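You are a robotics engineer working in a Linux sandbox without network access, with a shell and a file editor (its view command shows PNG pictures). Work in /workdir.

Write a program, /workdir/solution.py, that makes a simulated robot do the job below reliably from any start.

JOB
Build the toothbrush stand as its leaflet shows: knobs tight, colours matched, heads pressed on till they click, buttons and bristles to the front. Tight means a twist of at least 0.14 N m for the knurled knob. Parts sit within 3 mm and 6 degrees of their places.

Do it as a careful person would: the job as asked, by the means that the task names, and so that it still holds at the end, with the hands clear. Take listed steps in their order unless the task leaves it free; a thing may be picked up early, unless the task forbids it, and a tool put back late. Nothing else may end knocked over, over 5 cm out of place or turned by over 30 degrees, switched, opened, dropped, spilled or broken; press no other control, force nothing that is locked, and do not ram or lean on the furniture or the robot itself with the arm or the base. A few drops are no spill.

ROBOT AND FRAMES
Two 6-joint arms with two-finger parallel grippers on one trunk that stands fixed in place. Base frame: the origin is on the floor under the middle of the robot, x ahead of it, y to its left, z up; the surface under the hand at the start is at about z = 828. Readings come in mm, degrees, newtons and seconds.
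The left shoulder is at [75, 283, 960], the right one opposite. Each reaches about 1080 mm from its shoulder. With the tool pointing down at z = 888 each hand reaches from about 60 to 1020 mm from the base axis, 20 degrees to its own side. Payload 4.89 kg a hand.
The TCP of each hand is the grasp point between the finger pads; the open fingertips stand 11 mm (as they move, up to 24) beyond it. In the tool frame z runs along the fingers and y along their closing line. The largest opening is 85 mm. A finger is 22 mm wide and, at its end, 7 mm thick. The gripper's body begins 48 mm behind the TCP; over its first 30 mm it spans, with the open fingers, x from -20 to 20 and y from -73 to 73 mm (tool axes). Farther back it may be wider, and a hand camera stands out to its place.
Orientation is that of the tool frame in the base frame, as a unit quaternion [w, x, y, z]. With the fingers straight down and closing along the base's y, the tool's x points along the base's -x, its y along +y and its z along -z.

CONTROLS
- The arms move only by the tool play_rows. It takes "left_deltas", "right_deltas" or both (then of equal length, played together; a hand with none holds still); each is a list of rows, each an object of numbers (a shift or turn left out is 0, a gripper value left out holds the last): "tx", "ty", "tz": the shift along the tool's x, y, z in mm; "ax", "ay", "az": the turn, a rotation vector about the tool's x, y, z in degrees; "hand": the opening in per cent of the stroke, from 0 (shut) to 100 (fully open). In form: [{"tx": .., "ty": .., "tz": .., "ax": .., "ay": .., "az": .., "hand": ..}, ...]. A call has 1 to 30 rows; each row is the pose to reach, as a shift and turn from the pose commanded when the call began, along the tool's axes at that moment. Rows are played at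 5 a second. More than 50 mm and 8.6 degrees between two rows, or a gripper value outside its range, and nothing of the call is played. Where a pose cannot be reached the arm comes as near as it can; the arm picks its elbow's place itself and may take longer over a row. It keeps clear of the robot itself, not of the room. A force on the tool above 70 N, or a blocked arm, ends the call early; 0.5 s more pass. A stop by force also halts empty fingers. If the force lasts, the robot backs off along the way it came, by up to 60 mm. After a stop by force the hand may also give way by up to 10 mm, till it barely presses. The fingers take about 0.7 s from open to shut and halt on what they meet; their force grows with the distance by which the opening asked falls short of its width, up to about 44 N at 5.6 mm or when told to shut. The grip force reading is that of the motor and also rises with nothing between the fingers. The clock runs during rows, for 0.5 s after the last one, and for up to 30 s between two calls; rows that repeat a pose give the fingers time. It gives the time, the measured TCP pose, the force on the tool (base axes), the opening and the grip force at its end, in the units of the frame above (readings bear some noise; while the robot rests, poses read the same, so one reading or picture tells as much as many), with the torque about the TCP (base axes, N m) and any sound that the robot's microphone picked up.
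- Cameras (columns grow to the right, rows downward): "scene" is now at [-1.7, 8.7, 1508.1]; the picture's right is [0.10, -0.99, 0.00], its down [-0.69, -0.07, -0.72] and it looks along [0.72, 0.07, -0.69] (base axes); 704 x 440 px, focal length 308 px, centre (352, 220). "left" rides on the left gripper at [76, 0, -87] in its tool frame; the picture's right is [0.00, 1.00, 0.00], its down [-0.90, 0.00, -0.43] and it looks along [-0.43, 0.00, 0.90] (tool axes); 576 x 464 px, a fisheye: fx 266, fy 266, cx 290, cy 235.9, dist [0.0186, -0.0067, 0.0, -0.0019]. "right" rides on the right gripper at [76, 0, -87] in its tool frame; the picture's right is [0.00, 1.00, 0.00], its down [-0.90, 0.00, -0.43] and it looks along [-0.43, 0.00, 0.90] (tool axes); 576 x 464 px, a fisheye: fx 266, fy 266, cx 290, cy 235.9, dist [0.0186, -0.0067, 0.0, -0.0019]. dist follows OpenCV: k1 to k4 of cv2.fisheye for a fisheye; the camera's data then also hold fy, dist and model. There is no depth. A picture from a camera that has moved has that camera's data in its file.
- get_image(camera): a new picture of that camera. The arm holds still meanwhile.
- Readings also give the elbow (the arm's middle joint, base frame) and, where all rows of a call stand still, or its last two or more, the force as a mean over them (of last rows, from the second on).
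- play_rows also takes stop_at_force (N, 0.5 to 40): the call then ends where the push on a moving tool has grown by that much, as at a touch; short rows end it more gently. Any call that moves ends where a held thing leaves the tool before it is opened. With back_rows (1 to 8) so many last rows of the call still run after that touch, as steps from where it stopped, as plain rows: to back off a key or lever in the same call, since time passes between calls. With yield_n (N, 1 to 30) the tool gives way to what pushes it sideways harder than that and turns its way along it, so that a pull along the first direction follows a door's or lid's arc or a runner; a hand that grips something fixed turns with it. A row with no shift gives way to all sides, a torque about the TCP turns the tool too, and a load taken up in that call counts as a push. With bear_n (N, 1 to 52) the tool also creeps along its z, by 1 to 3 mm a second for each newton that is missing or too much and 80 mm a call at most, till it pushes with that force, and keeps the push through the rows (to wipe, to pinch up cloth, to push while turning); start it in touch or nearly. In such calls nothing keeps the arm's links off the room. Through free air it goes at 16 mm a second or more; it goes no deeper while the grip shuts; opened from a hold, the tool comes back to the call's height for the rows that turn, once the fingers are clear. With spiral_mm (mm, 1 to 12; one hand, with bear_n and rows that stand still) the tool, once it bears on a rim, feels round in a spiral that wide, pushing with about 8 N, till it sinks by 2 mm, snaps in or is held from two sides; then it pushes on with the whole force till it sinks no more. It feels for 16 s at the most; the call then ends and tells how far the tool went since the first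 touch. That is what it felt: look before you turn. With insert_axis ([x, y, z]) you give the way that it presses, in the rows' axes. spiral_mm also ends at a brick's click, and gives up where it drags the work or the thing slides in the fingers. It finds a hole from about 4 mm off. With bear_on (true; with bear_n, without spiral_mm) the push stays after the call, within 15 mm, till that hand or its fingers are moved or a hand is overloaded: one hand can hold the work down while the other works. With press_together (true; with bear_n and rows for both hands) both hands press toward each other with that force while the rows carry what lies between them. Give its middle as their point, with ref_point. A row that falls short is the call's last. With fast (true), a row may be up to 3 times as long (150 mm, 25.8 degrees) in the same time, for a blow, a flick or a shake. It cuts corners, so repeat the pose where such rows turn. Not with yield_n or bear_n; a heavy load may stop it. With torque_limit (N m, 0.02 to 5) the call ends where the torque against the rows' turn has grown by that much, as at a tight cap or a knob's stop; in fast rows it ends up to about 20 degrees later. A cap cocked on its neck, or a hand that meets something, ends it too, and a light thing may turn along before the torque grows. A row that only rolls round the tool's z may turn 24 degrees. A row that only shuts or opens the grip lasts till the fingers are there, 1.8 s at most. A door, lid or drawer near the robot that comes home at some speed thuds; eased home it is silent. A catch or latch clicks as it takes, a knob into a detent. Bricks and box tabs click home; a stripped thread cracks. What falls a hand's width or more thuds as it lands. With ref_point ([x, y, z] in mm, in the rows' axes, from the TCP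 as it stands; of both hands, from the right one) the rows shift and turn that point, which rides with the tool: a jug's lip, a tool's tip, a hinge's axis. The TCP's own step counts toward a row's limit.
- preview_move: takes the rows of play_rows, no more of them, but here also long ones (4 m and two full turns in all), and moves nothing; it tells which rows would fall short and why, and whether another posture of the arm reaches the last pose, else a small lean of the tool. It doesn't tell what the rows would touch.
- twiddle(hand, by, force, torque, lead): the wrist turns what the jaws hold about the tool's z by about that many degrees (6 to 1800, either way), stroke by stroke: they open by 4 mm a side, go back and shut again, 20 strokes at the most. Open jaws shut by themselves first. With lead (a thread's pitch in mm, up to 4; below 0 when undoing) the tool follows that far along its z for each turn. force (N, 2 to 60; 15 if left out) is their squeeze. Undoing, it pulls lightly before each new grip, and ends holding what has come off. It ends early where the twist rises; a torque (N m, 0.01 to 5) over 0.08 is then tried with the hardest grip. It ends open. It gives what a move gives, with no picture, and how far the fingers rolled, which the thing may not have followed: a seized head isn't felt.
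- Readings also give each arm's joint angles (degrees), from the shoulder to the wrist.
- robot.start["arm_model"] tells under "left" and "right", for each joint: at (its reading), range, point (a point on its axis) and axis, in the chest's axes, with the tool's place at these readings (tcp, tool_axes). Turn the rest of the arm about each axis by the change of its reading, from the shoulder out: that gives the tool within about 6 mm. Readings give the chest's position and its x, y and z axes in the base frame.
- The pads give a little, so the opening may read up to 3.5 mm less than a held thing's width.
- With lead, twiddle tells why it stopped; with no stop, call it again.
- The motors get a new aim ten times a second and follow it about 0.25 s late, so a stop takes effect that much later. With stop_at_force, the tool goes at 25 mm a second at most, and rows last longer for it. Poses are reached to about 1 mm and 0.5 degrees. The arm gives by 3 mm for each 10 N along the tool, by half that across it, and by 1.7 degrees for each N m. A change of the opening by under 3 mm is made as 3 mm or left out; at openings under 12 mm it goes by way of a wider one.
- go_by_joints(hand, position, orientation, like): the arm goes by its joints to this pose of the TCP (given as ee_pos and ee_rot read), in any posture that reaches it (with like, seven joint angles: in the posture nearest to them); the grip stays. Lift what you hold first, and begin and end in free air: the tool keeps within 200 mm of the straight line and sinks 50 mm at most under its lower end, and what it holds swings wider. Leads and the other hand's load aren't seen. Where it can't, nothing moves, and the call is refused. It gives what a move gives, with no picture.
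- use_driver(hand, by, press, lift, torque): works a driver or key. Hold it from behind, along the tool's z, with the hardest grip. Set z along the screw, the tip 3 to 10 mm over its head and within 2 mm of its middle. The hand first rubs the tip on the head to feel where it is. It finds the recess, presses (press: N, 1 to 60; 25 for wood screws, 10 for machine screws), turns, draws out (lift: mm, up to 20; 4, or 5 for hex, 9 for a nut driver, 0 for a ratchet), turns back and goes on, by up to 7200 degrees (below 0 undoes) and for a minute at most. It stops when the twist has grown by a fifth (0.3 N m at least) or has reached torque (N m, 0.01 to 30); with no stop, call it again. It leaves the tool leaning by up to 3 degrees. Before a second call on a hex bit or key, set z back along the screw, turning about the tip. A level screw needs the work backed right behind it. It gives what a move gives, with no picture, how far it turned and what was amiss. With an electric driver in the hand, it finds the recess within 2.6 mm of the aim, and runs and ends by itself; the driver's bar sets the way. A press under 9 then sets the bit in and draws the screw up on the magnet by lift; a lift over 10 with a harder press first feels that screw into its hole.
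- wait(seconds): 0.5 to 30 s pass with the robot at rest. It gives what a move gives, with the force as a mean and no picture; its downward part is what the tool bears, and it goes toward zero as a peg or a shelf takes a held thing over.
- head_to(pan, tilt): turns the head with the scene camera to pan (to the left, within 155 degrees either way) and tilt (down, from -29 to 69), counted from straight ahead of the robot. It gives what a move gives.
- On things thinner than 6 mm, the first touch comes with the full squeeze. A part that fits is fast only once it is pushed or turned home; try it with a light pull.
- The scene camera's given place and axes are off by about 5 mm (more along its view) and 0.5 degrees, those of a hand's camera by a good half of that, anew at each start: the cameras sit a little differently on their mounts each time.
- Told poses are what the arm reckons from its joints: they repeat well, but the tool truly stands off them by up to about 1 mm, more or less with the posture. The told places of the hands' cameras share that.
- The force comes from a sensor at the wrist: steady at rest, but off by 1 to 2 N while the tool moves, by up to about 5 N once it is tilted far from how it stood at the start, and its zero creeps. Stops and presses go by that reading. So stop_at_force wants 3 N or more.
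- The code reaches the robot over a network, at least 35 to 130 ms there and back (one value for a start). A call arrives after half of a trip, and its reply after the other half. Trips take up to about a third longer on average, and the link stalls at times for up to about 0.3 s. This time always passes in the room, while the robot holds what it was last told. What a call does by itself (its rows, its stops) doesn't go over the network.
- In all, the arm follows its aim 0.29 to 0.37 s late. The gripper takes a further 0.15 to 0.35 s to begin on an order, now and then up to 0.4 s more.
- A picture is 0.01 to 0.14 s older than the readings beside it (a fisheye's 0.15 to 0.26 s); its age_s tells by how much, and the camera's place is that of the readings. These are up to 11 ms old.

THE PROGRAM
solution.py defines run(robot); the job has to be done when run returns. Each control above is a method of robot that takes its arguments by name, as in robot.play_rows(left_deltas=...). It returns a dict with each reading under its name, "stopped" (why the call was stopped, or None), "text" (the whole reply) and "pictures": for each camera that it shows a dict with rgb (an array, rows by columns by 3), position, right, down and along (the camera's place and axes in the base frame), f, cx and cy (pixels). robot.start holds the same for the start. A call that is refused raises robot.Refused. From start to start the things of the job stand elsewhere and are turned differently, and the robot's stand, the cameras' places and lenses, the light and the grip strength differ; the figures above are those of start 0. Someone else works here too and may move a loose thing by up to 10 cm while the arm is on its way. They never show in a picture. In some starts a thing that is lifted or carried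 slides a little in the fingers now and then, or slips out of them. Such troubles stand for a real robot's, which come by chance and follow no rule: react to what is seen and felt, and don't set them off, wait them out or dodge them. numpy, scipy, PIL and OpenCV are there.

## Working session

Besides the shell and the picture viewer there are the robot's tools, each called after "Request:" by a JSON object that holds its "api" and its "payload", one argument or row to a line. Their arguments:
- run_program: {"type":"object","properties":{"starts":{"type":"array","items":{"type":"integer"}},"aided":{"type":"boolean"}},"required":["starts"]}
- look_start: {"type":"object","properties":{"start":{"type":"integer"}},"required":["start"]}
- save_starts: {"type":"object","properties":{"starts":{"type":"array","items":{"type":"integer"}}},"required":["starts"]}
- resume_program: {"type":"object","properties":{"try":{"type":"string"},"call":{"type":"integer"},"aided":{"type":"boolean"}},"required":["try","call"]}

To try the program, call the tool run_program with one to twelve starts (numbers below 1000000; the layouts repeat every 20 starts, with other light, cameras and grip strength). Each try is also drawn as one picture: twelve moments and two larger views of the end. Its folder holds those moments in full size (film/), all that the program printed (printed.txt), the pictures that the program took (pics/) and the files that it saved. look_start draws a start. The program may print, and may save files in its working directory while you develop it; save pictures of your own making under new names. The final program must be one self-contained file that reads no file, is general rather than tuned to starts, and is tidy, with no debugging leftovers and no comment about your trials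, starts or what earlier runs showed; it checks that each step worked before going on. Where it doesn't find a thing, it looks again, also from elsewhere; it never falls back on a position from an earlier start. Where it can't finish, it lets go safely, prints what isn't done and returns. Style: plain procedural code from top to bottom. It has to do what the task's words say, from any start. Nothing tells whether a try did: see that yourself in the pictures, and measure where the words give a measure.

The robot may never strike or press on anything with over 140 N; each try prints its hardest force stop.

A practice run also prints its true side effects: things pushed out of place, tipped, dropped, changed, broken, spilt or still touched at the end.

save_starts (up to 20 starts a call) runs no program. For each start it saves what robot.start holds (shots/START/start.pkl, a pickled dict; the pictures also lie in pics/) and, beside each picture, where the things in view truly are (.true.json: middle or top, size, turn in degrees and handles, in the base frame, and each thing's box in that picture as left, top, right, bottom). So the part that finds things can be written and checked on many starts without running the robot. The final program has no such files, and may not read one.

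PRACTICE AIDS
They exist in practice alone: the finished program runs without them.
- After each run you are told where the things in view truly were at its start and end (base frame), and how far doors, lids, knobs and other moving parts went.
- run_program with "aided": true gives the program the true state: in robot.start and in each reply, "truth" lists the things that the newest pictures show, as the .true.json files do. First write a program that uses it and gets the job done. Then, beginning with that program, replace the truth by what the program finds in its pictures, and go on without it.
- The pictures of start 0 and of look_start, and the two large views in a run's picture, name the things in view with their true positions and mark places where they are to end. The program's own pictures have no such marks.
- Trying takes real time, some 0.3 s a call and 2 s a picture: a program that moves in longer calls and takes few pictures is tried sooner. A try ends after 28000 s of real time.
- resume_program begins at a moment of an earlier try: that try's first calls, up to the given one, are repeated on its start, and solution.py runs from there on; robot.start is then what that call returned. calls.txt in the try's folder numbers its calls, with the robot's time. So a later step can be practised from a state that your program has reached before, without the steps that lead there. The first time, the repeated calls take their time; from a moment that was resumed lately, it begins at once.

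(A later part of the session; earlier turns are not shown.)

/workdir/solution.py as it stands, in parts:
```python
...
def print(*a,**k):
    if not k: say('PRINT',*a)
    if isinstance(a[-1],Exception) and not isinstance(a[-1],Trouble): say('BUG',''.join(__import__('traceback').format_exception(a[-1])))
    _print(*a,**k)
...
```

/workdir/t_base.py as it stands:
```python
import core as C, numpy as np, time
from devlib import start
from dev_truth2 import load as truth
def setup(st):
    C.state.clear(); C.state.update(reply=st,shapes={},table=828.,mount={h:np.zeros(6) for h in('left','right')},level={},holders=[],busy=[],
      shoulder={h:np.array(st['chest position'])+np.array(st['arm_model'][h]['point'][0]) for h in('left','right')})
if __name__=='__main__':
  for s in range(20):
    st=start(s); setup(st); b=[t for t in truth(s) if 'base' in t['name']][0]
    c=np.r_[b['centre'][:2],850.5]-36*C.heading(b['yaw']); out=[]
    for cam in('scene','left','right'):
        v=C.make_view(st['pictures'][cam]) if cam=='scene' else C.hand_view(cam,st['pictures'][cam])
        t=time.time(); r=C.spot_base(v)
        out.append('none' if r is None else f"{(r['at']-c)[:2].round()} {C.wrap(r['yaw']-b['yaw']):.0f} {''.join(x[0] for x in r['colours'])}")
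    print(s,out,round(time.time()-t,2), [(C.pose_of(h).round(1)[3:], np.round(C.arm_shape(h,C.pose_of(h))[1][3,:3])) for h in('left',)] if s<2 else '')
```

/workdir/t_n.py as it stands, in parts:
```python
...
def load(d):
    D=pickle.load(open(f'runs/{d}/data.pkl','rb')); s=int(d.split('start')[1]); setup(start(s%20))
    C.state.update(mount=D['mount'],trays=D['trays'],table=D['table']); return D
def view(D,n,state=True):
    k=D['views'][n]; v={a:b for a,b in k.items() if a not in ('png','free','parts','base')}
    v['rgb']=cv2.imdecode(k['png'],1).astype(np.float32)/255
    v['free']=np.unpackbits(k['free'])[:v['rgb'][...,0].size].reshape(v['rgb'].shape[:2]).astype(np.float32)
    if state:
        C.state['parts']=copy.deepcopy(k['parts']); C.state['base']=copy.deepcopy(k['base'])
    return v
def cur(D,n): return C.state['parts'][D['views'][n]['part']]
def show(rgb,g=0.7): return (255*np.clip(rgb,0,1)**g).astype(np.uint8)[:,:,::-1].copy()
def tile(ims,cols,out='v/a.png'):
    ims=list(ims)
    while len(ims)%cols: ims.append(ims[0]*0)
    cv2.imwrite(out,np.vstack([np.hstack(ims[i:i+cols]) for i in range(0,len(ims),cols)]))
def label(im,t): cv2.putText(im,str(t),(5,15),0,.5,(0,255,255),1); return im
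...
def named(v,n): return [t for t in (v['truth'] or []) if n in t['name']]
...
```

Request:
{"api": "run_program", "payload": {
  "starts": [244,245,246,247,248,249,250,251,252,253,254,255],
  "aided": true
}}

```text
start 244: the program ran to its end; ended at 887 s after 395 calls; force stops 0; side effects: none; picture: runs/044_start244/film.png
truly, at the start (base frame, mm): toothbrush stand base middle [840.0, -65.0, 876.0], turned -97.0 degrees; spacer tube middle [723.0, 373.0, 859.0], turned 148.0 degrees; spacer tube middle [784.0, 355.0, 859.0], turned -117.0 degrees; bamboo rack plate middle [873.0, 252.0, 850.0], turned -92.0 degrees; rinsing beaker middle [781.0, 157.0, 874.0], turned -8.0 degrees; blue brush handle middle [871.0, -433.0, 907.0], turned -88.0 degrees; pink brush handle middle [868.0, -309.0, 907.0], turned -88.0 degrees; green brush handle middle [873.0, -495.0, 907.0], turned -88.0 degrees; orange brush handle middle [869.0, -371.0, 907.0], turned -88.0 degrees; knurled knob middle [760.0, 266.0, 841.0], turned -27.0 degrees; knurled knob middle [806.0, 270.0, 841.0], turned 80.0 degrees; blue brush head middle [773.0, -374.0, 866.0], turned -88.0 degrees; pink brush head middle [776.0, -498.0, 866.0], turned -88.0 degrees; green brush head middle [771.0, -312.0, 866.0], turned -88.0 degrees; orange brush head middle [774.0, -436.0, 866.0], turned -88.0 degrees; toothbrush tray middle [820.0, -403.0, 841.0], turned -88.0 degrees
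truly, at the end (base frame, mm): toothbrush stand base middle [841.0, -65.0, 876.0], turned -97.0 degrees; spacer tube middle [832.0, -135.0, 877.0], turned 149.0 degrees; spacer tube middle [858.0, 75.0, 877.0], turned -118.0 degrees; bamboo rack plate middle [846.0, -30.0, 909.0], turned -97.0 degrees; rinsing beaker middle [825.0, -187.0, 892.0], turned 21.0 degrees; blue brush handle middle [854.0, 37.0, 925.0], turned -97.0 degrees; pink brush handle middle [848.0, -7.0, 925.0], turned -98.0 degrees; green brush handle middle [843.0, -52.0, 925.0], turned -98.0 degrees; orange brush handle middle [837.0, -97.0, 925.0], turned -97.0 degrees; knurled knob middle [832.0, -135.0, 922.0], turned -35.0 degrees; knurled knob middle [859.0, 75.0, 922.0], turned 72.0 degrees; blue brush head middle [852.0, 37.0, 1014.0], turned -97.0 degrees; pink brush head middle [847.0, -7.0, 1014.0], turned -97.0 degrees; green brush head middle [841.0, -52.0, 1014.0], turned -97.0 degrees; orange brush head middle [836.0, -97.0, 1014.0], turned -97.0 degrees
The stand is built.

start 245: the program ran to its end; ended at 899 s after 381 calls; force stops 0; side effects: none; picture: runs/044_start245/film.png
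truly, at the start (base frame, mm): toothbrush stand base middle [764.0, 83.0, 876.0], turned 80.0 degrees; spacer tube middle [689.0, 491.0, 859.0], turned -87.0 degrees; spacer tube middle [758.0, 470.0, 859.0], turned 120.0 degrees; bamboo rack plate middle [813.0, 408.0, 850.0], turned -87.0 degrees; rinsing beaker middle [694.0, 362.0, 874.0], turned 88.0 degrees; blue brush handle middle [814.0, -271.0, 907.0], turned -90.0 degrees; pink brush handle middle [814.0, -147.0, 907.0], turned -90.0 degrees; green brush handle middle [814.0, -333.0, 907.0], turned -90.0 degrees; orange brush handle middle [814.0, -209.0, 907.0], turned -90.0 degrees; knurled knob middle [692.0, 431.0, 841.0], turned -87.0 degrees; knurled knob middle [739.0, 429.0, 841.0], turned -105.0 degrees; blue brush head middle [717.0, -209.0, 866.0], turned -90.0 degrees; pink brush head middle [717.0, -333.0, 866.0], turned -90.0 degrees; green brush head middle [717.0, -147.0, 866.0], turned -90.0 degrees; orange brush head middle [717.0, -271.0, 866.0], turned -90.0 degrees; stand parts tray middle [748.0, 404.0, 837.0], turned -87.0 degrees
truly, at the end (base frame, mm): toothbrush stand base middle [763.0, 82.0, 876.0], turned 80.0 degrees; spacer tube middle [739.0, -57.0, 877.0], turned -103.0 degrees; spacer tube middle [775.0, 151.0, 877.0], turned 121.0 degrees; bamboo rack plate middle [757.0, 46.0, 909.0], turned -99.0 degrees; rinsing beaker middle [784.0, 203.0, 892.0], turned 43.0 degrees; blue brush handle middle [746.0, -20.0, 925.0], turned 81.0 degrees; pink brush handle middle [753.0, 24.0, 925.0], turned 80.0 degrees; green brush handle middle [760.0, 69.0, 925.0], turned 80.0 degrees; orange brush handle middle [768.0, 113.0, 925.0], turned 81.0 degrees; knurled knob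 middle [739.0, -58.0, 922.0], turned -56.0 degrees; knurled knob middle [775.0, 151.0, 922.0], turned -123.0 degrees; blue brush head middle [747.0, -21.0, 1014.0], turned 81.0 degrees; pink brush head middle [755.0, 24.0, 1014.0], turned 80.0 degrees; green brush head middle [762.0, 68.0, 1014.0], turned 81.0 degrees; orange brush head middle [770.0, 113.0, 1014.0], turned 81.0 degrees
The stand is built.

start 246: the program ran to its end; ended at 783 s after 360 calls; force stops 0; side effects: none; picture: runs/044_start246/film.png
truly, at the start (base frame, mm): toothbrush stand base middle [717.0, 39.0, 876.0], turned 61.0 degrees; spacer tube middle [644.0, 333.0, 859.0], turned 118.0 degrees; spacer tube middle [626.0, 415.0, 859.0], turned -129.0 degrees; bamboo rack plate middle [779.0, 350.0, 850.0], turned -90.0 degrees; rinsing beaker middle [646.0, 272.0, 874.0], turned -174.0 degrees; blue brush handle middle [774.0, -343.0, 907.0], turned -92.0 degrees; pink brush handle middle [778.0, -219.0, 907.0], turned -92.0 degrees; green brush handle middle [772.0, -405.0, 907.0], turned -92.0 degrees; orange brush handle middle [776.0, -281.0, 907.0], turned -92.0 degrees; knurled knob middle [659.0, 380.0, 841.0], turned -90.0 degrees; knurled knob middle [714.0, 380.0, 841.0], turned -90.0 degrees; blue brush head middle [679.0, -278.0, 866.0], turned -92.0 degrees; pink brush head middle [675.0, -402.0, 866.0], turned -92.0 degrees; green brush head middle [681.0, -216.0, 866.0], turned -92.0 degrees; orange brush head middle [677.0, -340.0, 866.0], turned -92.0 degrees; stand parts tray middle [714.0, 350.0, 837.0], turned -90.0 degrees
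truly, at the end (base frame, mm): toothbrush stand base middle [717.0, 39.0, 876.0], turned 62.0 degrees; spacer tube middle [751.0, 101.0, 877.0], turned 119.0 degrees; spacer tube middle [650.0, -86.0, 877.0], turned -135.0 degrees; bamboo rack plate middle [701.0, 8.0, 909.0], turned -118.0 degrees; rinsing beaker middle [776.0, 146.0, 892.0], turned -177.0 degrees; blue brush handle middle [669.0, -52.0, 925.0], turned 62.0 degrees; pink brush handle middle [690.0, -13.0, 925.0], turned 62.0 degrees; green brush handle middle [711.0, 27.0, 925.0], turned 61.0 degrees; orange brush handle middle [732.0, 67.0, 925.0], turned 62.0 degrees; knurled knob middle [650.0, -86.0, 922.0], turned -104.0 degrees; knurled knob middle [751.0, 101.0, 922.0], turned -106.0 degrees; blue brush head middle [670.0, -53.0, 1014.0], turned 61.0 degrees; pink brush head middle [691.0, -14.0, 1014.0], turned 62.0 degrees; green brush head middle [713.0, 26.0, 1014.0], turned 62.0 degrees; orange brush head middle [734.0, 66.0, 1014.0], turned 61.0 degrees
The stand is built.

start 247: the program ran to its end; ended at 1013 s after 500 calls; force stops 0; side effects: tb blue on the floor; picture: runs/044_start247/film.png
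truly, at the start (base frame, mm): toothbrush stand base middle [654.0, 28.0, 876.0], turned -95.0 degrees; spacer tube middle [655.0, 314.0, 859.0], turned 103.0 degrees; spacer tube middle [612.0, 459.0, 859.0], turned 119.0 degrees; bamboo rack plate middle [728.0, 347.0, 850.0], turned -93.0 degrees; rinsing beaker middle [600.0, 257.0, 874.0], turned 23.0 degrees; blue brush handle middle [726.0, -323.0, 907.0], turned -89.0 degrees; pink brush handle middle [724.0, -199.0, 907.0], turned -89.0 degrees; green brush handle middle [727.0, -385.0, 907.0], turned -89.0 degrees; orange brush handle middle [725.0, -261.0, 907.0], turned -89.0 degrees; knurled knob middle [619.0, 391.0, 841.0], turned -164.0 degrees; knurled knob middle [669.0, 399.0, 841.0], turned 5.0 degrees; blue brush head middle [628.0, -263.0, 866.0], turned -89.0 degrees; pink brush head middle [630.0, -387.0, 866.0], turned -89.0 degrees; green brush head middle [627.0, -201.0, 866.0], turned -89.0 degrees; orange brush head middle [629.0, -325.0, 866.0], turned -89.0 degrees; stand parts tray middle [663.0, 350.0, 837.0], turned -93.0 degrees
truly, at the end (base frame, mm): toothbrush stand base middle [655.0, 28.0, 876.0], turned -95.0 degrees; spacer tube middle [666.0, 170.0, 877.0], turned 104.0 degrees; spacer tube middle [649.0, -41.0, 877.0], turned 120.0 degrees; bamboo rack plate middle [658.0, 64.0, 909.0], turned -95.0 degrees; rinsing beaker middle [645.0, -94.0, 892.0], turned 54.0 degrees; pink brush handle middle [660.0, 86.0, 925.0], turned -98.0 degrees; green brush handle middle [656.0, 42.0, 925.0], turned -97.0 degrees; orange brush handle middle [653.0, -4.0, 925.0], turned -95.0 degrees; knurled knob middle [649.0, -41.0, 922.0], turned -146.0 degrees; knurled knob middle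 [666.0, 170.0, 922.0], turned -44.0 degrees; blue brush head middle [625.0, -261.0, 866.0], turned -90.0 degrees; pink brush head middle [658.0, 86.0, 1014.0], turned -95.0 degrees; green brush head middle [654.0, 42.0, 1014.0], turned -95.0 degrees; orange brush head middle [651.0, -3.0, 1014.0], turned -94.0 degrees; stand parts tray middle [663.0, 350.0, 837.0], turned -93.0 degrees; toothbrush tray middle [672.0, -291.0, 841.0], turned -90.0 degrees
truly, parts that move: ultraviolet box lid turns from 0 (shut) to 100 (open) degrees: -0 at the start, -0 to -0 on the way, -0 at the end; ultraviolet box start button slides from 0 (shut) to 3 (open) mm: -0 at the start, -0 to -0 on the way, -0 at the end
Mishap: the knob is not where it was
Mishap: the blue handle does not go into its place
Mishap: the blue handle is not where it was
Not done: blue handle, blue head

start 248: the program ran to its end; ended at 833 s after 381 calls; force stops 0; side effects: none; picture: runs/044_start248/film.png
truly, at the start (base frame, mm): toothbrush stand base middle [658.0, -12.0, 876.0], turned -87.0 degrees; spacer tube middle [593.0, 428.0, 859.0], turned 13.0 degrees; spacer tube middle [586.0, 298.0, 859.0], turned 62.0 degrees; bamboo rack plate middle [730.0, 320.0, 850.0], turned -85.0 degrees; rinsing beaker middle [633.0, 233.0, 874.0], turned -14.0 degrees; blue brush handle middle [702.0, -382.0, 907.0], turned -96.0 degrees; pink brush handle middle [716.0, -259.0, 907.0], turned -96.0 degrees; green brush handle middle [696.0, -444.0, 907.0], turned -96.0 degrees; orange brush handle middle [709.0, -321.0, 907.0], turned -96.0 degrees; knurled knob middle [608.0, 340.0, 841.0], turned -85.0 degrees; knurled knob middle [663.0, 345.0, 841.0], turned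 -85.0 degrees; blue brush head middle [612.0, -310.0, 866.0], turned -96.0 degrees; pink brush head middle [599.0, -433.0, 866.0], turned -96.0 degrees; green brush head middle [619.0, -248.0, 866.0], turned -96.0 degrees; orange brush head middle [606.0, -372.0, 866.0], turned -96.0 degrees; stand parts tray middle [666.0, 315.0, 837.0], turned -85.0 degrees
truly, at the end (base frame, mm): toothbrush stand base middle [657.0, -11.0, 876.0], turned -87.0 degrees; spacer tube middle [650.0, 131.0, 877.0], turned 59.0 degrees; spacer tube middle [660.0, -81.0, 877.0], turned 71.0 degrees; bamboo rack plate middle [655.0, 25.0, 909.0], turned -87.0 degrees; rinsing beaker middle [663.0, -134.0, 892.0], turned 31.0 degrees; blue brush handle middle [652.0, 92.0, 925.0], turned -88.0 degrees; pink brush handle middle [654.0, 47.0, 925.0], turned -88.0 degrees; green brush handle middle [656.0, 2.0, 925.0], turned -87.0 degrees; orange brush handle middle [658.0, -43.0, 925.0], turned -88.0 degrees; knurled knob middle [660.0, -81.0, 922.0], turned -102.0 degrees; knurled knob middle [651.0, 131.0, 922.0], turned -84.0 degrees; blue brush head middle [650.0, 92.0, 1015.0], turned -87.0 degrees; pink brush head middle [653.0, 47.0, 1014.0], turned -87.0 degrees; green brush head middle [654.0, 2.0, 1014.0], turned -87.0 degrees; orange brush head middle [656.0, -43.0, 1014.0], turned -87.0 degrees; toothbrush tray middle [656.0, -346.0, 841.0], turned -96.0 degrees
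The stand is built.

start 249: the program ran to its end; ended at 764 s after 338 calls; force stops 0; side effects: none; picture: runs/044_start249/film.png
truly, at the start (base frame, mm): toothbrush stand base middle [678.0, 32.0, 876.0], turned -91.0 degrees; spacer tube middle [674.0, 419.0, 859.0], turned 31.0 degrees; spacer tube middle [626.0, 422.0, 859.0], turned -143.0 degrees; bamboo rack plate middle [779.0, 350.0, 850.0], turned -90.0 degrees; rinsing beaker middle [666.0, 314.0, 874.0], turned -9.0 degrees; blue brush handle middle [743.0, -330.0, 907.0], turned -89.0 degrees; pink brush handle middle [740.0, -206.0, 907.0], turned -89.0 degrees; green brush handle middle [744.0, -392.0, 907.0], turned -89.0 degrees; orange brush handle middle [741.0, -268.0, 907.0], turned -89.0 degrees; knurled knob middle [659.0, 380.0, 841.0], turned -90.0 degrees; knurled knob middle [714.0, 380.0, 841.0], turned -90.0 degrees; blue brush head middle [644.0, -270.0, 866.0], turned -89.0 degrees; pink brush head middle [648.0, -394.0, 866.0], turned -89.0 degrees; green brush head middle [643.0, -208.0, 866.0], turned -89.0 degrees; orange brush head middle [646.0, -332.0, 866.0], turned -89.0 degrees; toothbrush tray middle [692.0, -300.0, 841.0], turned -89.0 degrees
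truly, at the end (base frame, mm): toothbrush stand base middle [677.0, 32.0, 876.0], turned -91.0 degrees; spacer tube middle [680.0, 174.0, 877.0], turned 32.0 degrees; spacer tube middle [676.0, -38.0, 877.0], turned -135.0 degrees; bamboo rack plate middle [678.0, 68.0, 909.0], turned -91.0 degrees; rinsing beaker middle [676.0, -91.0, 892.0], turned 21.0 degrees; blue brush handle middle [680.0, 136.0, 925.0], turned -91.0 degrees; pink brush handle middle [679.0, 90.0, 925.0], turned -92.0 degrees; green brush handle middle [678.0, 45.0, 925.0], turned -91.0 degrees; orange brush handle middle [677.0, 0.0, 925.0], turned -90.0 degrees; knurled knob middle [676.0, -38.0, 922.0], turned -144.0 degrees; knurled knob middle [680.0, 174.0, 922.0], turned -90.0 degrees; blue brush head middle [678.0, 136.0, 1014.0], turned -91.0 degrees; pink brush head middle [677.0, 90.0, 1014.0], turned -91.0 degrees; green brush head middle [676.0, 45.0, 1014.0], turned -91.0 degrees; orange brush head middle [675.0, 0.0, 1014.0], turned -91.0 degrees
The stand is built.

start 250: the program ran to its end; ended at 1017 s after 486 calls; force stops 0; side effects: none; picture: runs/044_start250/film.png
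truly, at the start (base frame, mm): toothbrush stand base middle [697.0, 88.0, 876.0], turned -90.0 degrees; spacer tube middle [623.0, 465.0, 859.0], turned -120.0 degrees; spacer tube middle [716.0, 520.0, 859.0], turned 86.0 degrees; bamboo rack plate middle [775.0, 403.0, 850.0], turned -90.0 degrees; rinsing beaker middle [679.0, 312.0, 874.0], turned 40.0 degrees; blue brush handle middle [763.0, -291.0, 907.0], turned -95.0 degrees; pink brush handle middle [773.0, -167.0, 907.0], turned -95.0 degrees; green brush handle middle [757.0, -352.0, 907.0], turned -95.0 degrees; orange brush handle middle [768.0, -229.0, 907.0], turned -95.0 degrees; knurled knob middle [655.0, 433.0, 841.0], turned -90.0 degrees; knurled knob middle [710.0, 433.0, 841.0], turned -90.0 degrees; blue brush head middle [671.0, -221.0, 866.0], turned -95.0 degrees; pink brush head middle [661.0, -344.0, 866.0], turned -95.0 degrees; green brush head middle [676.0, -159.0, 866.0], turned -95.0 degrees; orange brush head middle [666.0, -283.0, 866.0], turned -95.0 degrees; toothbrush tray middle [715.0, -256.0, 841.0], turned -95.0 degrees
truly, at the end (base frame, mm): toothbrush stand base middle [698.0, 88.0, 876.0], turned -90.0 degrees; spacer tube middle [698.0, 229.0, 877.0], turned -121.0 degrees; spacer tube middle [698.0, 18.0, 877.0], turned 29.0 degrees; bamboo rack plate middle [698.0, 123.0, 909.0], turned -90.0 degrees; rinsing beaker middle [698.0, -35.0, 892.0], turned 70.0 degrees; blue brush handle middle [699.0, 191.0, 925.0], turned -90.0 degrees; pink brush handle middle [699.0, 146.0, 925.0], turned -90.0 degrees; green brush handle middle [699.0, 101.0, 925.0], turned -91.0 degrees; orange brush handle middle [698.0, 56.0, 925.0], turned -90.0 degrees; knurled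 knob middle [698.0, 18.0, 922.0], turned -91.0 degrees; knurled knob middle [698.0, 230.0, 922.0], turned -90.0 degrees; blue brush head middle [697.0, 191.0, 1014.0], turned -90.0 degrees; pink brush head middle [697.0, 146.0, 1014.0], turned -90.0 degrees; green brush head middle [697.0, 101.0, 1014.0], turned -90.0 degrees; orange brush head middle [696.0, 55.0, 1014.0], turned -90.0 degrees
Mishap: the spacer is not where it was
Mishap: the left hand was stopped: stopped in row 29 (left hand): the held thing left the tool; the commanded pose is now the measured one
Mishap: the fingers missed the plate
The stand is built.

start 251: the program ran to its end; ended at 826 s after 350 calls; force stops 0; side effects: none; picture: runs/044_start251/film.png
truly, at the start (base frame, mm): toothbrush stand base middle [775.0, -31.0, 876.0], turned -92.0 degrees; spacer tube middle [680.0, 395.0, 859.0], turned -86.0 degrees; spacer tube middle [730.0, 406.0, 859.0], turned 13.0 degrees; bamboo rack plate middle [826.0, 289.0, 850.0], turned -94.0 degrees; rinsing beaker middle [726.0, 232.0, 874.0], turned -94.0 degrees; blue brush handle middle [811.0, -399.0, 907.0], turned -90.0 degrees; pink brush handle middle [812.0, -275.0, 907.0], turned -90.0 degrees; green brush handle middle [811.0, -461.0, 907.0], turned -90.0 degrees; orange brush handle middle [811.0, -337.0, 907.0], turned -90.0 degrees; knurled knob middle [709.0, 328.0, 841.0], turned -94.0 degrees; knurled knob middle [764.0, 324.0, 841.0], turned -94.0 degrees; blue brush head middle [714.0, -336.0, 866.0], turned -90.0 degrees; pink brush head middle [714.0, -460.0, 866.0], turned -90.0 degrees; green brush head middle [715.0, -274.0, 866.0], turned -90.0 degrees; orange brush head middle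 [714.0, -398.0, 866.0], turned -90.0 degrees; toothbrush tray middle [761.0, -368.0, 841.0], turned -90.0 degrees
truly, at the end (base frame, mm): toothbrush stand base middle [776.0, -31.0, 876.0], turned -91.0 degrees; spacer tube middle [775.0, -101.0, 877.0], turned -91.0 degrees; spacer tube middle [780.0, 111.0, 877.0], turned 14.0 degrees; bamboo rack plate middle [778.0, 5.0, 909.0], turned -91.0 degrees; rinsing beaker middle [774.0, -154.0, 892.0], turned -65.0 degrees; blue brush handle middle [780.0, 72.0, 925.0], turned -92.0 degrees; pink brush handle middle [779.0, 27.0, 925.0], turned -92.0 degrees; green brush handle middle [777.0, -18.0, 925.0], turned -91.0 degrees; orange brush handle middle [776.0, -63.0, 925.0], turned -91.0 degrees; knurled knob middle [775.0, -101.0, 922.0], turned -96.0 degrees; knurled knob middle [780.0, 111.0, 922.0], turned -94.0 degrees; blue brush head middle [778.0, 72.0, 1014.0], turned -92.0 degrees; pink brush head middle [777.0, 27.0, 1014.0], turned -92.0 degrees; green brush head middle [775.0, -18.0, 1014.0], turned -92.0 degrees; orange brush head middle [774.0, -63.0, 1014.0], turned -91.0 degrees
The stand is built.

start 252: the program ran to its end; ended at 717 s after 323 calls; force stops 0; side effects: none; picture: runs/044_start252/film.png
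truly, at the start (base frame, mm): toothbrush stand base middle [643.0, 29.0, 876.0], turned -84.0 degrees; spacer tube middle [599.0, 324.0, 859.0], turned 39.0 degrees; spacer tube middle [625.0, 285.0, 859.0], turned 123.0 degrees; bamboo rack plate middle [685.0, 343.0, 850.0], turned -94.0 degrees; rinsing beaker middle [555.0, 261.0, 874.0], turned 151.0 degrees; blue brush handle middle [671.0, -329.0, 907.0], turned -90.0 degrees; pink brush handle middle [671.0, -205.0, 907.0], turned -90.0 degrees; green brush handle middle [670.0, -391.0, 907.0], turned -90.0 degrees; orange brush handle middle [671.0, -267.0, 907.0], turned -90.0 degrees; knurled knob middle [568.0, 382.0, 841.0], turned -94.0 degrees; knurled knob middle [623.0, 378.0, 841.0], turned -94.0 degrees; blue brush head middle [574.0, -266.0, 866.0], turned -90.0 degrees; pink brush head middle [574.0, -390.0, 866.0], turned -90.0 degrees; green brush head middle [574.0, -204.0, 866.0], turned -90.0 degrees; orange brush head middle [574.0, -328.0, 866.0], turned -90.0 degrees; toothbrush tray middle [621.0, -298.0, 841.0], turned -90.0 degrees
truly, at the end (base frame, mm): toothbrush stand base middle [643.0, 30.0, 876.0], turned -84.0 degrees; spacer tube middle [650.0, -40.0, 877.0], turned 39.0 degrees; spacer tube middle [628.0, 171.0, 877.0], turned 121.0 degrees; bamboo rack plate middle [639.0, 66.0, 909.0], turned -84.0 degrees; rinsing beaker middle [656.0, -92.0, 892.0], turned -163.0 degrees; blue brush handle middle [633.0, 132.0, 925.0], turned -84.0 degrees; pink brush handle middle [637.0, 88.0, 925.0], turned -84.0 degrees; green brush handle middle [642.0, 43.0, 925.0], turned -84.0 degrees; orange brush handle middle [646.0, -1.0, 925.0], turned -84.0 degrees; knurled knob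 middle [650.0, -40.0, 922.0], turned -96.0 degrees; knurled knob middle [628.0, 171.0, 922.0], turned -94.0 degrees; blue brush head middle [631.0, 132.0, 1014.0], turned -84.0 degrees; pink brush head middle [635.0, 88.0, 1014.0], turned -84.0 degrees; green brush head middle [640.0, 43.0, 1014.0], turned -84.0 degrees; orange brush head middle [644.0, -1.0, 1014.0], turned -84.0 degrees; stand parts tray middle [620.0, 348.0, 837.0], turned -94.0 degrees
The stand is built.

start 253: the program ran to its end; ended at 1013 s after 493 calls; force stops 0; side effects: none; picture: runs/044_start253/film.png
truly, at the start (base frame, mm): toothbrush stand base middle [738.0, 121.0, 876.0], turned -86.0 degrees; spacer tube middle [647.0, 439.0, 859.0], turned 85.0 degrees; spacer tube middle [632.0, 546.0, 860.0], turned 157.0 degrees; bamboo rack plate middle [795.0, 460.0, 850.0], turned -90.0 degrees; rinsing beaker middle [690.0, 365.0, 874.0], turned -132.0 degrees; blue brush handle middle [748.0, -241.0, 907.0], turned -94.0 degrees; pink brush handle middle [756.0, -117.0, 907.0], turned -94.0 degrees; green brush handle middle [745.0, -303.0, 907.0], turned -94.0 degrees; orange brush handle middle [752.0, -179.0, 907.0], turned -94.0 degrees; knurled knob middle [675.0, 490.0, 841.0], turned -90.0 degrees; knurled knob middle [730.0, 490.0, 841.0], turned -90.0 degrees; blue brush head middle [656.0, -173.0, 866.0], turned -94.0 degrees; pink brush head middle [648.0, -297.0, 866.0], turned -94.0 degrees; green brush head middle [659.0, -111.0, 866.0], turned -94.0 degrees; orange brush head middle [652.0, -235.0, 866.0], turned -94.0 degrees; stand parts tray middle [730.0, 460.0, 837.0], turned -90.0 degrees
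truly, at the end (base frame, mm): toothbrush stand base middle [739.0, 121.0, 876.0], turned -86.0 degrees; spacer tube middle [729.0, 263.0, 877.0], turned 75.0 degrees; spacer tube middle [744.0, 52.0, 877.0], turned 161.0 degrees; bamboo rack plate middle [737.0, 158.0, 909.0], turned -86.0 degrees; rinsing beaker middle [748.0, -1.0, 892.0], turned -85.0 degrees; blue brush handle middle [732.0, 224.0, 925.0], turned -85.0 degrees; pink brush handle middle [735.0, 180.0, 925.0], turned -86.0 degrees; green brush handle middle [739.0, 135.0, 925.0], turned -86.0 degrees; orange brush handle middle [742.0, 89.0, 925.0], turned -87.0 degrees; knurled knob middle [744.0, 51.0, 922.0], turned -92.0 degrees; knurled knob middle [729.0, 263.0, 922.0], turned -89.0 degrees; blue brush head middle [730.0, 224.0, 1014.0], turned -86.0 degrees; pink brush head middle [734.0, 180.0, 1014.0], turned -86.0 degrees; green brush head middle [737.0, 135.0, 1014.0], turned -86.0 degrees; orange brush head middle [740.0, 89.0, 1014.0], turned -86.0 degrees
Mishap: the left hand was stopped: stopped in row 6 (left hand): the held thing left the tool; the commanded pose is now the measured one
The stand is built.

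start 254: the program ran to its end; ended at 1147 s after 576 calls; force stops 14, the hardest at 78 N; side effects: tb pink on the floor; picture: runs/044_start254/film.png
truly, at the start (base frame, mm): toothbrush stand base middle [667.0, 31.0, 876.0], turned -101.0 degrees; spacer tube middle [588.0, 278.0, 859.0], turned -157.0 degrees; spacer tube middle [621.0, 439.0, 859.0], turned -12.0 degrees; bamboo rack plate middle [743.0, 356.0, 850.0], turned -92.0 degrees; rinsing beaker middle [646.0, 294.0, 874.0], turned -92.0 degrees; blue brush handle middle [714.0, -321.0, 907.0], turned -90.0 degrees; pink brush handle middle [714.0, -197.0, 907.0], turned -90.0 degrees; green brush handle middle [714.0, -383.0, 907.0], turned -90.0 degrees; orange brush handle middle [714.0, -259.0, 907.0], turned -90.0 degrees; knurled knob middle [606.0, 390.0, 841.0], turned -96.0 degrees; knurled knob middle [679.0, 388.0, 841.0], turned -92.0 degrees; blue brush head middle [617.0, -259.0, 866.0], turned -90.0 degrees; pink brush head middle [617.0, -383.0, 866.0], turned -90.0 degrees; green brush head middle [617.0, -197.0, 866.0], turned -90.0 degrees; orange brush head middle [617.0, -321.0, 866.0], turned -90.0 degrees; stand parts tray middle [678.0, 358.0, 837.0], turned -92.0 degrees
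truly, at the end (base frame, mm): toothbrush stand base middle [666.0, 30.0, 876.0], turned -100.0 degrees; spacer tube middle [654.0, -40.0, 877.0], turned -159.0 degrees; spacer tube middle [692.0, 169.0, 877.0], turned -10.0 degrees; bamboo rack plate middle [673.0, 65.0, 909.0], turned -100.0 degrees; rinsing beaker middle [645.0, -91.0, 892.0], turned -63.0 degrees; blue brush handle middle [685.0, 131.0, 925.0], turned -102.0 degrees; pink brush handle middle [509.0, 202.0, 13.0], turned -70.0 degrees; green brush handle middle [669.0, 44.0, 925.0], turned -101.0 degrees; orange brush handle middle [661.0, -1.0, 925.0], turned -100.0 degrees; knurled knob middle [654.0, -39.0, 922.0], turned -98.0 degrees; knurled knob middle [692.0, 169.0, 922.0], turned -89.0 degrees; blue brush head middle [684.0, 131.0, 1014.0], turned -101.0 degrees; pink brush head middle [616.0, -366.0, 866.0], turned -86.0 degrees; green brush head middle [667.0, 44.0, 1014.0], turned -102.0 degrees; orange brush head middle [660.0, -1.0, 1014.0], turned -102.0 degrees; stand parts tray middle [678.0, 358.0, 837.0], turned -92.0 degrees
truly, parts that move: ultraviolet box lid turns from 0 (shut) to 100 (open) degrees: -0 at the start, -0 to -0 on the way, -0 at the end; ultraviolet box start button slides from 0 (shut) to 3 (open) mm: -0 at the start, -0 to -0 on the way, -0 at the end
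Mishap: the pink handle does not go into its place
Mishap: the pink handle is not where it was
Mishap: the blue head has been moved, and may have been turned
Mishap: the green head has been moved, and may have been turned
Mishap: the orange head has been moved, and may have been turned
Not done: pink handle, pink head

start 255: the program ran to its end; ended at 749 s after 338 calls; force stops 0; side effects: none; picture: runs/044_start255/film.png
truly, at the start (base frame, mm): toothbrush stand base middle [679.0, 28.0, 876.0], turned -87.0 degrees; spacer tube middle [569.0, 345.0, 859.0], turned 95.0 degrees; spacer tube middle [586.0, 460.0, 859.0], turned 166.0 degrees; bamboo rack plate middle [717.0, 345.0, 850.0], turned -94.0 degrees; rinsing beaker middle [646.0, 278.0, 874.0], turned -94.0 degrees; blue brush handle middle [714.0, -321.0, 907.0], turned -90.0 degrees; pink brush handle middle [714.0, -197.0, 907.0], turned -90.0 degrees; green brush handle middle [714.0, -383.0, 907.0], turned -90.0 degrees; orange brush handle middle [714.0, -259.0, 907.0], turned -90.0 degrees; knurled knob middle [599.0, 383.0, 841.0], turned -94.0 degrees; knurled knob middle [654.0, 379.0, 841.0], turned -94.0 degrees; blue brush head middle [617.0, -259.0, 866.0], turned -90.0 degrees; pink brush head middle [617.0, -383.0, 866.0], turned -90.0 degrees; green brush head middle [617.0, -197.0, 866.0], turned -90.0 degrees; orange brush head middle [617.0, -321.0, 866.0], turned -90.0 degrees; toothbrush tray middle [664.0, -290.0, 841.0], turned -90.0 degrees
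truly, at the end (base frame, mm): toothbrush stand base middle [678.0, 28.0, 876.0], turned -87.0 degrees; spacer tube middle [683.0, -42.0, 877.0], turned 91.0 degrees; spacer tube middle [670.0, 170.0, 877.0], turned 169.0 degrees; bamboo rack plate middle [676.0, 63.0, 909.0], turned -87.0 degrees; rinsing beaker middle [685.0, -95.0, 892.0], turned -50.0 degrees; blue brush handle middle [673.0, 131.0, 925.0], turned -86.0 degrees; pink brush handle middle [675.0, 85.0, 925.0], turned -87.0 degrees; green brush handle middle [678.0, 40.0, 925.0], turned -87.0 degrees; orange brush handle middle [680.0, -3.0, 925.0], turned -87.0 degrees; knurled knob middle [682.0, -42.0, 922.0], turned -97.0 degrees; knurled knob middle [670.0, 169.0, 922.0], turned -93.0 degrees; blue brush head middle [671.0, 131.0, 1014.0], turned -87.0 degrees; pink brush head middle [673.0, 85.0, 1014.0], turned -87.0 degrees; green brush head middle [676.0, 40.0, 1014.0], turned -87.0 degrees; orange brush head middle [678.0, -4.0, 1014.0], turned -87.0 degrees; stand parts tray middle [652.0, 349.0, 837.0], turned -94.0 degrees
The stand is built.
```

```bash
cd /workdir; sed -n '/INSTALL blue handle/,/INSTALL pink handle/p' runs/044_start247/out.txt | cut -c1-175 | awk 'NR<=22 || /PRINT|RECOVER|down.*N|plan|took|>/' | grep -v "False 0.0" | head -60
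```

```text
 475.1 INSTALL blue handle -67.5 cpu 14
 475.1  plan ('right', [727.0, -323.0, 940.0, 31.0, 0.0], 26, [662.0, 132.0, 850.0], 0)
 482.3  find blue handle True [727.5, -323.0, 831.8] err [1.5, -0.0, -0.2] yaw 0.0 lean 0.0/0 0.71(54) 0.66(50) v49
 488.3  took True [728.0, -323.3, 940.3, 31.3, -0.3] F=[-0.5, -0.6, 0.4] op=25.5
 500.9  stand True [659.1, 64.3, 850.3] -94.73 0.80(151)
 500.9  grip [1.1, -0.2, 151.6] err [-6.1, 1.1, -10.7] yaw 3.1 lean 1.3/12 0.12(11) 0.14(12) 0.11(10) 0.19(20) 0.17(18) 0.32(33) v50
 505.1  poise miss [0.2, -0.4, -0.3] [664.0, 130.4, 1068.2, 25.4, -0.8] F=[-0.2, -0.7, -1.5] op=21.2
 506.7  down 4 N left 55.5 [663.8, 130.4, 1054.4, 25.4, -0.9] F=[-0.8, -0.8, 0.6] op=21.2
 509.1  down 9 N left 55.4 [663.4, 130.0, 1054.3, 25.5, -1.1] F=[-0.5, -0.3, 1.1] op=21.2
 510.2  stand True [659.0, 64.1, 850.3] -94.63 0.83(156)
 510.2  grip [5.6, 0.3, 153.6] err [-6.8, 1.4, -12.3] yaw 3.3 lean 3.1/12 0.24(24) 0.24(24) 0.11(12) 0.03(3) 0.06(6) 0.30(31) v51
 512.6  poise miss [-0.2, 0.6, -0.0] [660.0, 129.1, 1069.9, 25.8, -3.9] F=[-0.3, -0.4, -1.4] op=21.2
 514.3  down 4 N left 53.0 [659.2, 129.4, 1053.9, 25.8, -4.0] F=[-0.7, -0.7, 0.4] op=21.2
 516.7  down 9 N left 52.9 [659.0, 129.3, 1053.8, 25.8, -4.0] F=[-0.3, -0.5, 0.6] op=21.2
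 519.1  poise miss [-0.3, 0.1, 0.5] [659.1, 128.3, 1069.4, 25.4, -3.9] F=[-0.2, -0.6, -1.5] op=21.2
 520.9  down 4 N left 52.8 [659.2, 128.2, 1053.7, 25.4, -4.0] F=[-0.5, -0.4, 0.2] op=21.2
 523.2  down 9 N left 52.8 [658.8, 128.0, 1053.7, 25.4, -3.9] F=[-0.4, -0.7, 1.1] op=21.2
 526.8  poise miss [0.2, 0.3, -0.5] [661.5, 129.5, 1070.4, 25.4, -3.9] F=[-0.3, -0.6, -0.9] op=21.2
 528.5  down 4 N left 52.7 [661.6, 129.6, 1053.6, 25.4, -4.0] F=[-0.2, -0.2, 1.4] op=21.2
 530.8  down 9 N left 52.7 [661.2, 129.5, 1053.6, 25.4, -4.1] F=[-0.2, -0.4, 0.0] op=21.2
 533.3  poise miss [0.3, 0.2, -0.6] [660.1, 130.5, 1070.5, 26.0, -3.9] F=[-0.4, -0.6, -1.9] op=21.2
 535.0  down 4 N left 53.0 [660.3, 130.6, 1053.9, 26.0, -3.9] F=[-1.0, 0.0, 0.6] op=21.2
 537.3  down 9 N left 53.0 [660.6, 130.5, 1053.9, 26.0, -3.8] F=[-0.4, -0.4, -0.4] op=21.2
 542.6  down 4 N left 52.9 [660.2, 126.6, 1053.8, 25.4, -4.2] F=[-0.3, -0.6, -0.1] op=21.2
 544.9  down 9 N left 52.8 [659.6, 125.8, 1053.6, 25.6, -4.5] F=[-0.3, -0.6, 0.7] op=21.2
 550.3  down 4 N left 52.9 [660.7, 127.8, 1053.8, 25.5, -4.2] F=[-0.1, -0.6, 0.5] op=21.2
 552.6  down 9 N left 52.9 [660.3, 127.6, 1053.7, 25.4, -4.5] F=[-0.3, -0.4, 0.7] op=21.2
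 556.8  down 4 N left 53.0 [659.5, 129.8, 1053.9, 26.0, -3.9] F=[-1.0, -0.1, 0.0] op=21.2
 559.2  down 9 N left 53.0 [658.2, 129.8, 1053.9, 26.0, -3.9] F=[-0.8, -0.3, 0.4] op=21.2
 564.5  down 4 N left 52.9 [658.1, 125.3, 1053.8, 25.5, -4.3] F=[-0.6, -0.7, 0.2] op=21.2
 566.8  down 9 N left 53.0 [658.6, 125.7, 1053.9, 25.5, -4.3] F=[-1.0, -0.4, 0.5] op=21.2
 572.2  down 4 N left 53.0 [662.8, 131.4, 1053.9, 25.5, -3.8] F=[-0.9, -0.2, 0.6] op=21.2
 574.5  down 9 N left 53.0 [662.4, 131.3, 1053.9, 25.5, -3.8] F=[-1.1, -0.2, 0.6] op=21.2
 578.8  down 4 N left 52.8 [659.0, 132.1, 1053.7, 25.5, -3.8] F=[-1.1, -0.5, 0.7] op=21.2
 581.1  down 9 N left 52.7 [658.5, 132.0, 1053.6, 25.5, -3.7] F=[-1.4, -0.8, 0.8] op=21.2
 586.4  down 4 N left 53.0 [661.5, 126.7, 1053.9, 25.4, -4.2] F=[-0.7, -0.8, 0.4] op=21.2
 588.7  down 9 N left 53.1 [660.2, 126.5, 1054.0, 25.4, -4.3] F=[-0.4, -0.7, 1.0] op=21.2
 596.3  down 4 N left 52.9 [663.1, 127.8, 1053.8, 26.0, -4.3] F=[-0.5, 0.0, 0.1] op=21.2
 598.6  down 9 N left 53.0 [662.7, 127.7, 1053.8, 26.0, -4.4] F=[-0.4, -0.1, 0.3] op=21.2
 604.0  down 4 N left 52.3 [656.3, 127.9, 1053.2, 25.5, -4.1] F=[-0.3, -0.6, 0.7] op=21.2
 606.3  down 9 N left 52.2 [655.9, 127.8, 1053.1, 25.5, -4.1] F=[0.0, -0.6, 0.4] op=21.2
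 607.6 PRINT Mishap: the blue handle does not go into its place
 607.6 RECOVER [656.4, 128.1, 1070.9, 25.5, -4.1] F=[-0.4, 0.4, -1.3] op=21.2
 618.4  down 4 N left 1.6 [564.9, 166.0, 969.0, 14.9, -3.9] F=[-0.2, -0.1, 0.7] op=21.2
 620.1     > play_rows ['heard: thud']
 621.4     > play_rows ['heard: thud']
 624.0  plan ('right', [570.0, 168.0, 936.0, -0.0, 0.0], 10, [664.0, 132.0, 850.0], 0)
 626.3 PRINT Mishap: the blue handle is not where it was
 626.3 RECOVER [569.0, 167.5, 1020.2, -0.2, 0.0] F=[-0.1, -0.7, -0.4] op=40.5
```

```bash
cd /workdir; sed -n '/INSTALL pink handle/,/INSTALL green handle/p' runs/044_start254/out.txt | cut -c1-175 | awk 'NR<=22 || /PRINT|RECOVER|down.*N|plan|took|>/' | grep -v "False 0.0" | head -64
```

```text
 455.5 INSTALL pink handle -22.5 cpu 13
 455.5  plan ('right', [714.0, -198.0, 940.0, 60.0, 0.0], 50, [678.0, 88.0, 851.0], 0)
 459.6  find pink handle True [714.5, -197.7, 832.1] err [0.5, -0.7, 0.1] yaw 0.0 lean 0.0/0 0.68(52) 0.70(53) 0.08(6) v41
 465.7  took True [714.3, -197.7, 940.2, 59.9, 0.3] F=[0.2, -0.5, 0.8] op=25.7
 473.8  stand True [673.8, 66.4, 850.6] -100.12 0.51(91)
 473.8  grip [-0.6, 0.0, 108.1] err [7.4, 18.4, 31.8] yaw -4.7 lean 1.9/26 0.17(15) 0.10(9) 0.10(9) 0.09(10) 0.12(13) 0.18(16) v42
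 476.7     > play_rows ['stops so far: 1, the hardest at 76 N', 'stopped in row 5 (right hand): the force on the tool passed its limit at 76 N (the readings are from after the
 478.4     > play_rows ['stops so far: 1, the hardest at 76 N']
 480.2     > play_rows ['stops so far: 1, the hardest at 76 N']
 480.2  poise miss [-2.5, -7.8, -16.6] [672.6, 88.6, 1040.7, 51.2, -5.4] F=[9.1, 28.3, 54.7] op=22.4
 481.2     > play_rows ['stops so far: 1, the hardest at 76 N']
 481.2  down 4 N left 85.5 [674.0, 88.5, 1040.7, 51.1, -5.3] F=[1.9, 0.7, 2.1] op=21.9
 482.6     > play_rows ['stops so far: 1, the hardest at 76 N']
 482.6  stand True [673.8, 66.4, 850.6] -100.2 0.53(94)
 482.6  grip [-0.6, 0.0, 108.1] err [7.1, 24.7, 28.0] yaw -11.0 lean 6.9/34 0.17(15) 0.15(13) 0.16(14) 0.06(7) 0.06(6) 0.16(14) v43
 483.8     > play_rows ['stops so far: 1, the hardest at 76 N']
 485.2     > play_rows ['stops so far: 2, the hardest at 76 N', 'stopped in row 5 (right hand): the force on the tool passed its limit at 76 N (the readings are from after the
 487.0     > play_rows ['stops so far: 2, the hardest at 76 N']
 488.7     > play_rows ['stops so far: 2, the hardest at 76 N']
 488.7  poise miss [-3.3, -7.8, -16.8] [672.8, 87.5, 1040.8, 51.3, -6.1] F=[9.0, 26.9, 53.9] op=21.9
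 489.8     > play_rows ['stops so far: 2, the hardest at 76 N']
 489.8  down 4 N left 86.2 [673.4, 87.2, 1041.2, 51.3, -6.0] F=[0.6, 0.4, 2.5] op=21.9
 491.1     > play_rows ['stops so far: 2, the hardest at 76 N']
 492.2     > play_rows ['stops so far: 2, the hardest at 76 N']
 493.5     > play_rows ['stops so far: 3, the hardest at 76 N', 'stopped in row 4 (right hand): the force on the tool passed its limit at 76 N (the readings are from after the
 495.3     > play_rows ['stops so far: 3, the hardest at 76 N']
 497.0     > play_rows ['stops so far: 3, the hardest at 76 N']
 498.0     > play_rows ['stops so far: 3, the hardest at 76 N']
 498.0  down 4 N left 86.6 [673.1, 85.1, 1041.6, 51.4, -6.1] F=[0.5, 1.0, 2.3] op=21.9
 499.4     > play_rows ['stops so far: 3, the hardest at 76 N']
 500.7     > play_rows ['stops so far: 3, the hardest at 76 N']
 502.0     > play_rows ['stops so far: 4, the hardest at 76 N', 'stopped in row 4 (right hand): the force on the tool passed its limit at 74 N (the readings are from after the
 503.5     > play_rows ['stops so far: 4, the hardest at 76 N']
 505.2     > play_rows ['stops so far: 4, the hardest at 76 N']
 506.3     > play_rows ['stops so far: 4, the hardest at 76 N']
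 506.3  down 4 N left 84.0 [674.9, 88.4, 1039.2, 51.1, -5.4] F=[1.3, 2.0, 3.3] op=22.4
 507.4     > play_rows ['stops so far: 4, the hardest at 76 N']
 508.6     > play_rows ['stops so far: 4, the hardest at 76 N']
 510.2     > play_rows ['stops so far: 5, the hardest at 76 N', 'stopped in row 4 (right hand): the force on the tool passed its limit at 71 N (the readings are from after the
 511.7     > play_rows ['stops so far: 5, the hardest at 76 N']
 513.5     > play_rows ['stops so far: 5, the hardest at 76 N']
 514.5     > play_rows ['stops so far: 5, the hardest at 76 N']
 514.5  down 4 N left 83.5 [674.3, 88.9, 1038.5, 50.8, -6.1] F=[0.5, 1.8, 2.6] op=21.9
 515.7     > play_rows ['stops so far: 5, the hardest at 76 N']
 516.8     > play_rows ['stops so far: 5, the hardest at 76 N']
 518.4     > play_rows ['stops so far: 6, the hardest at 76 N', 'stopped in row 5 (right hand): the force on the tool passed its limit at 74 N (the readings are from after the
 520.1     > play_rows ['stops so far: 6, the hardest at 76 N']
 521.9     > play_rows ['stops so far: 6, the hardest at 76 N']
 522.9     > play_rows ['stops so far: 6, the hardest at 76 N']
 522.9  down 4 N left 85.7 [673.8, 83.8, 1040.5, 51.4, -6.9] F=[0.3, 1.6, 3.3] op=21.9
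 524.3     > play_rows ['stops so far: 6, the hardest at 76 N']
 525.6     > play_rows ['stops so far: 6, the hardest at 76 N']
 527.0     > play_rows ['stops so far: 7, the hardest at 76 N', 'stopped in row 4 (right hand): the force on the tool passed its limit at 74 N (the readings are from after the
 528.6     > play_rows ['stops so far: 7, the hardest at 76 N']
 530.3     > play_rows ['stops so far: 7, the hardest at 76 N']
 531.4     > play_rows ['stops so far: 7, the hardest at 76 N']
 531.4  down 4 N left 83.5 [674.7, 86.9, 1038.5, 51.1, -6.2] F=[0.4, 1.6, 3.0] op=21.9
 532.5     > play_rows ['stops so far: 7, the hardest at 76 N']
 533.6     > play_rows ['stops so far: 7, the hardest at 76 N']
 535.2     > play_rows ['stops so far: 7, the hardest at 76 N']
 536.1     > play_rows ['stops so far: 8, the hardest at 76 N', 'stopped in row 2 (right hand): the force on the tool passed its limit at 76 N (the readings are from after the
 537.6     > play_rows ['stops so far: 8, the hardest at 76 N']
 538.7     > play_rows ['stops so far: 8, the hardest at 76 N']
 538.7  down 4 N left 82.4 [674.1, 88.6, 1037.6, 50.4, -4.8] F=[1.1, 1.9, 1.7] op=21.9
```

```bash
cd /workdir; cat > t_y.py <<'E'
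from t_n import *
ims=[]
for d,ns in (('044_start247',(50,51)),('044_start254',(42,43))):
    D=load(d)
    for n in ns:
        v=view(D,n); p=cur(D,n); t=named(v,p['colour']+' brush handle')[0]
        print(d,n,{k:t[k] for k in t if k not in('box',)}); print('   tool',np.round(v['tool'][0],1),np.round(v['tool'][1][:,2],2),np.round(v['tool'][1][:,1],2))
        ims.append(label(show(v['rgb']),f'{d} {n}'))
tile(ims,2)
E
python3 t_y.py; sed -n '/RECOVER/,$p' runs/044_start254/out.txt | grep -v "stops so far: [0-9]*, the hardest at [0-9]* N'\]" | cut -c1-190 | head -14
```

```text
044_start247 50 {'name': 'blue brush handle', 'centre': [669.0, 132.0, 988.0], 'size': [26.0, 26.0, 150.0], 'yaw': -98.0, 'tilt': 12, 'foot_top_z': [911.0, 1064.0]}
   tool [ 661.   132.3 1053.9] [ 0.02 -0.   -1.  ] [-0.43  0.9  -0.01]
044_start247 51 {'name': 'blue brush handle', 'centre': [671.0, 130.0, 1002.0], 'size': [26.0, 26.0, 150.0], 'yaw': -98.0, 'tilt': 12, 'foot_top_z': [926.0, 1079.0]}
   tool [ 664.1  129.9 1068.5] [ 0.01  0.01 -1.  ] [-0.43  0.9   0.  ]
044_start254 42 {'name': 'pink brush handle', 'centre': [673.0, 72.0, 984.0], 'size': [26.0, 26.0, 150.0], 'yaw': -95.0, 'tilt': 26, 'foot_top_z': [909.0, 1058.0]}
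   tool [ 679.2   90.4 1048.9] [ 0.03 -0.01 -1.  ] [-0.77  0.64 -0.03]
044_start254 43 {'name': 'pink brush handle', 'centre': [671.0, 69.0, 978.0], 'size': [26.0, 26.0, 150.0], 'yaw': -87.0, 'tilt': 34, 'foot_top_z': [907.0, 1049.0]}
   tool [ 675.    91.  1038.8] [ 0.09  0.07 -0.99] [-0.78  0.62 -0.02]
 586.8 RECOVER [672.9, 88.4, 1036.1, 51.2, -6.2] F=[3.5, 6.2, 18.2] op=21.6
 601.0  down 4 N left -5.0 [588.6, 172.7, 917.2, 30.1, 0.5] F=[0.1, -0.2, 0.1] op=20.1
 607.5  stand True [673.3, 64.6, 850.6] -100.23 0.70(132) 0.71(133)
 607.5  plan ('right', [588.0, 173.0, 936.0, 30.0, 0.0], 50, [677.0, 87.0, 851.0], 0)
 610.0  find pink handle False [588.1, 172.9, 828.1] err [79.1, -29.1, 890.1] yaw -49.7 lean 0.0/90  v45
 610.0   ! take the pink handle is not where it was 
 610.0 PRINT Mishap: the pink handle is not where it was
 610.0 RECOVER [587.2, 173.4, 1019.6, 30.3, 0.4] F=[0.7, -0.3, 0.0] op=39.6
 624.8  find pink handle False 0.0   v48
 624.8  lying pink handle False 0.0    v48
 639.2  find pink handle False 0.0  0.00(0) 0.00(0) v51
 639.2  lying pink handle False 0.0    v51
 650.0  find pink handle False 0.0   v54
 650.0  lying pink handle False 0.0    v54
```

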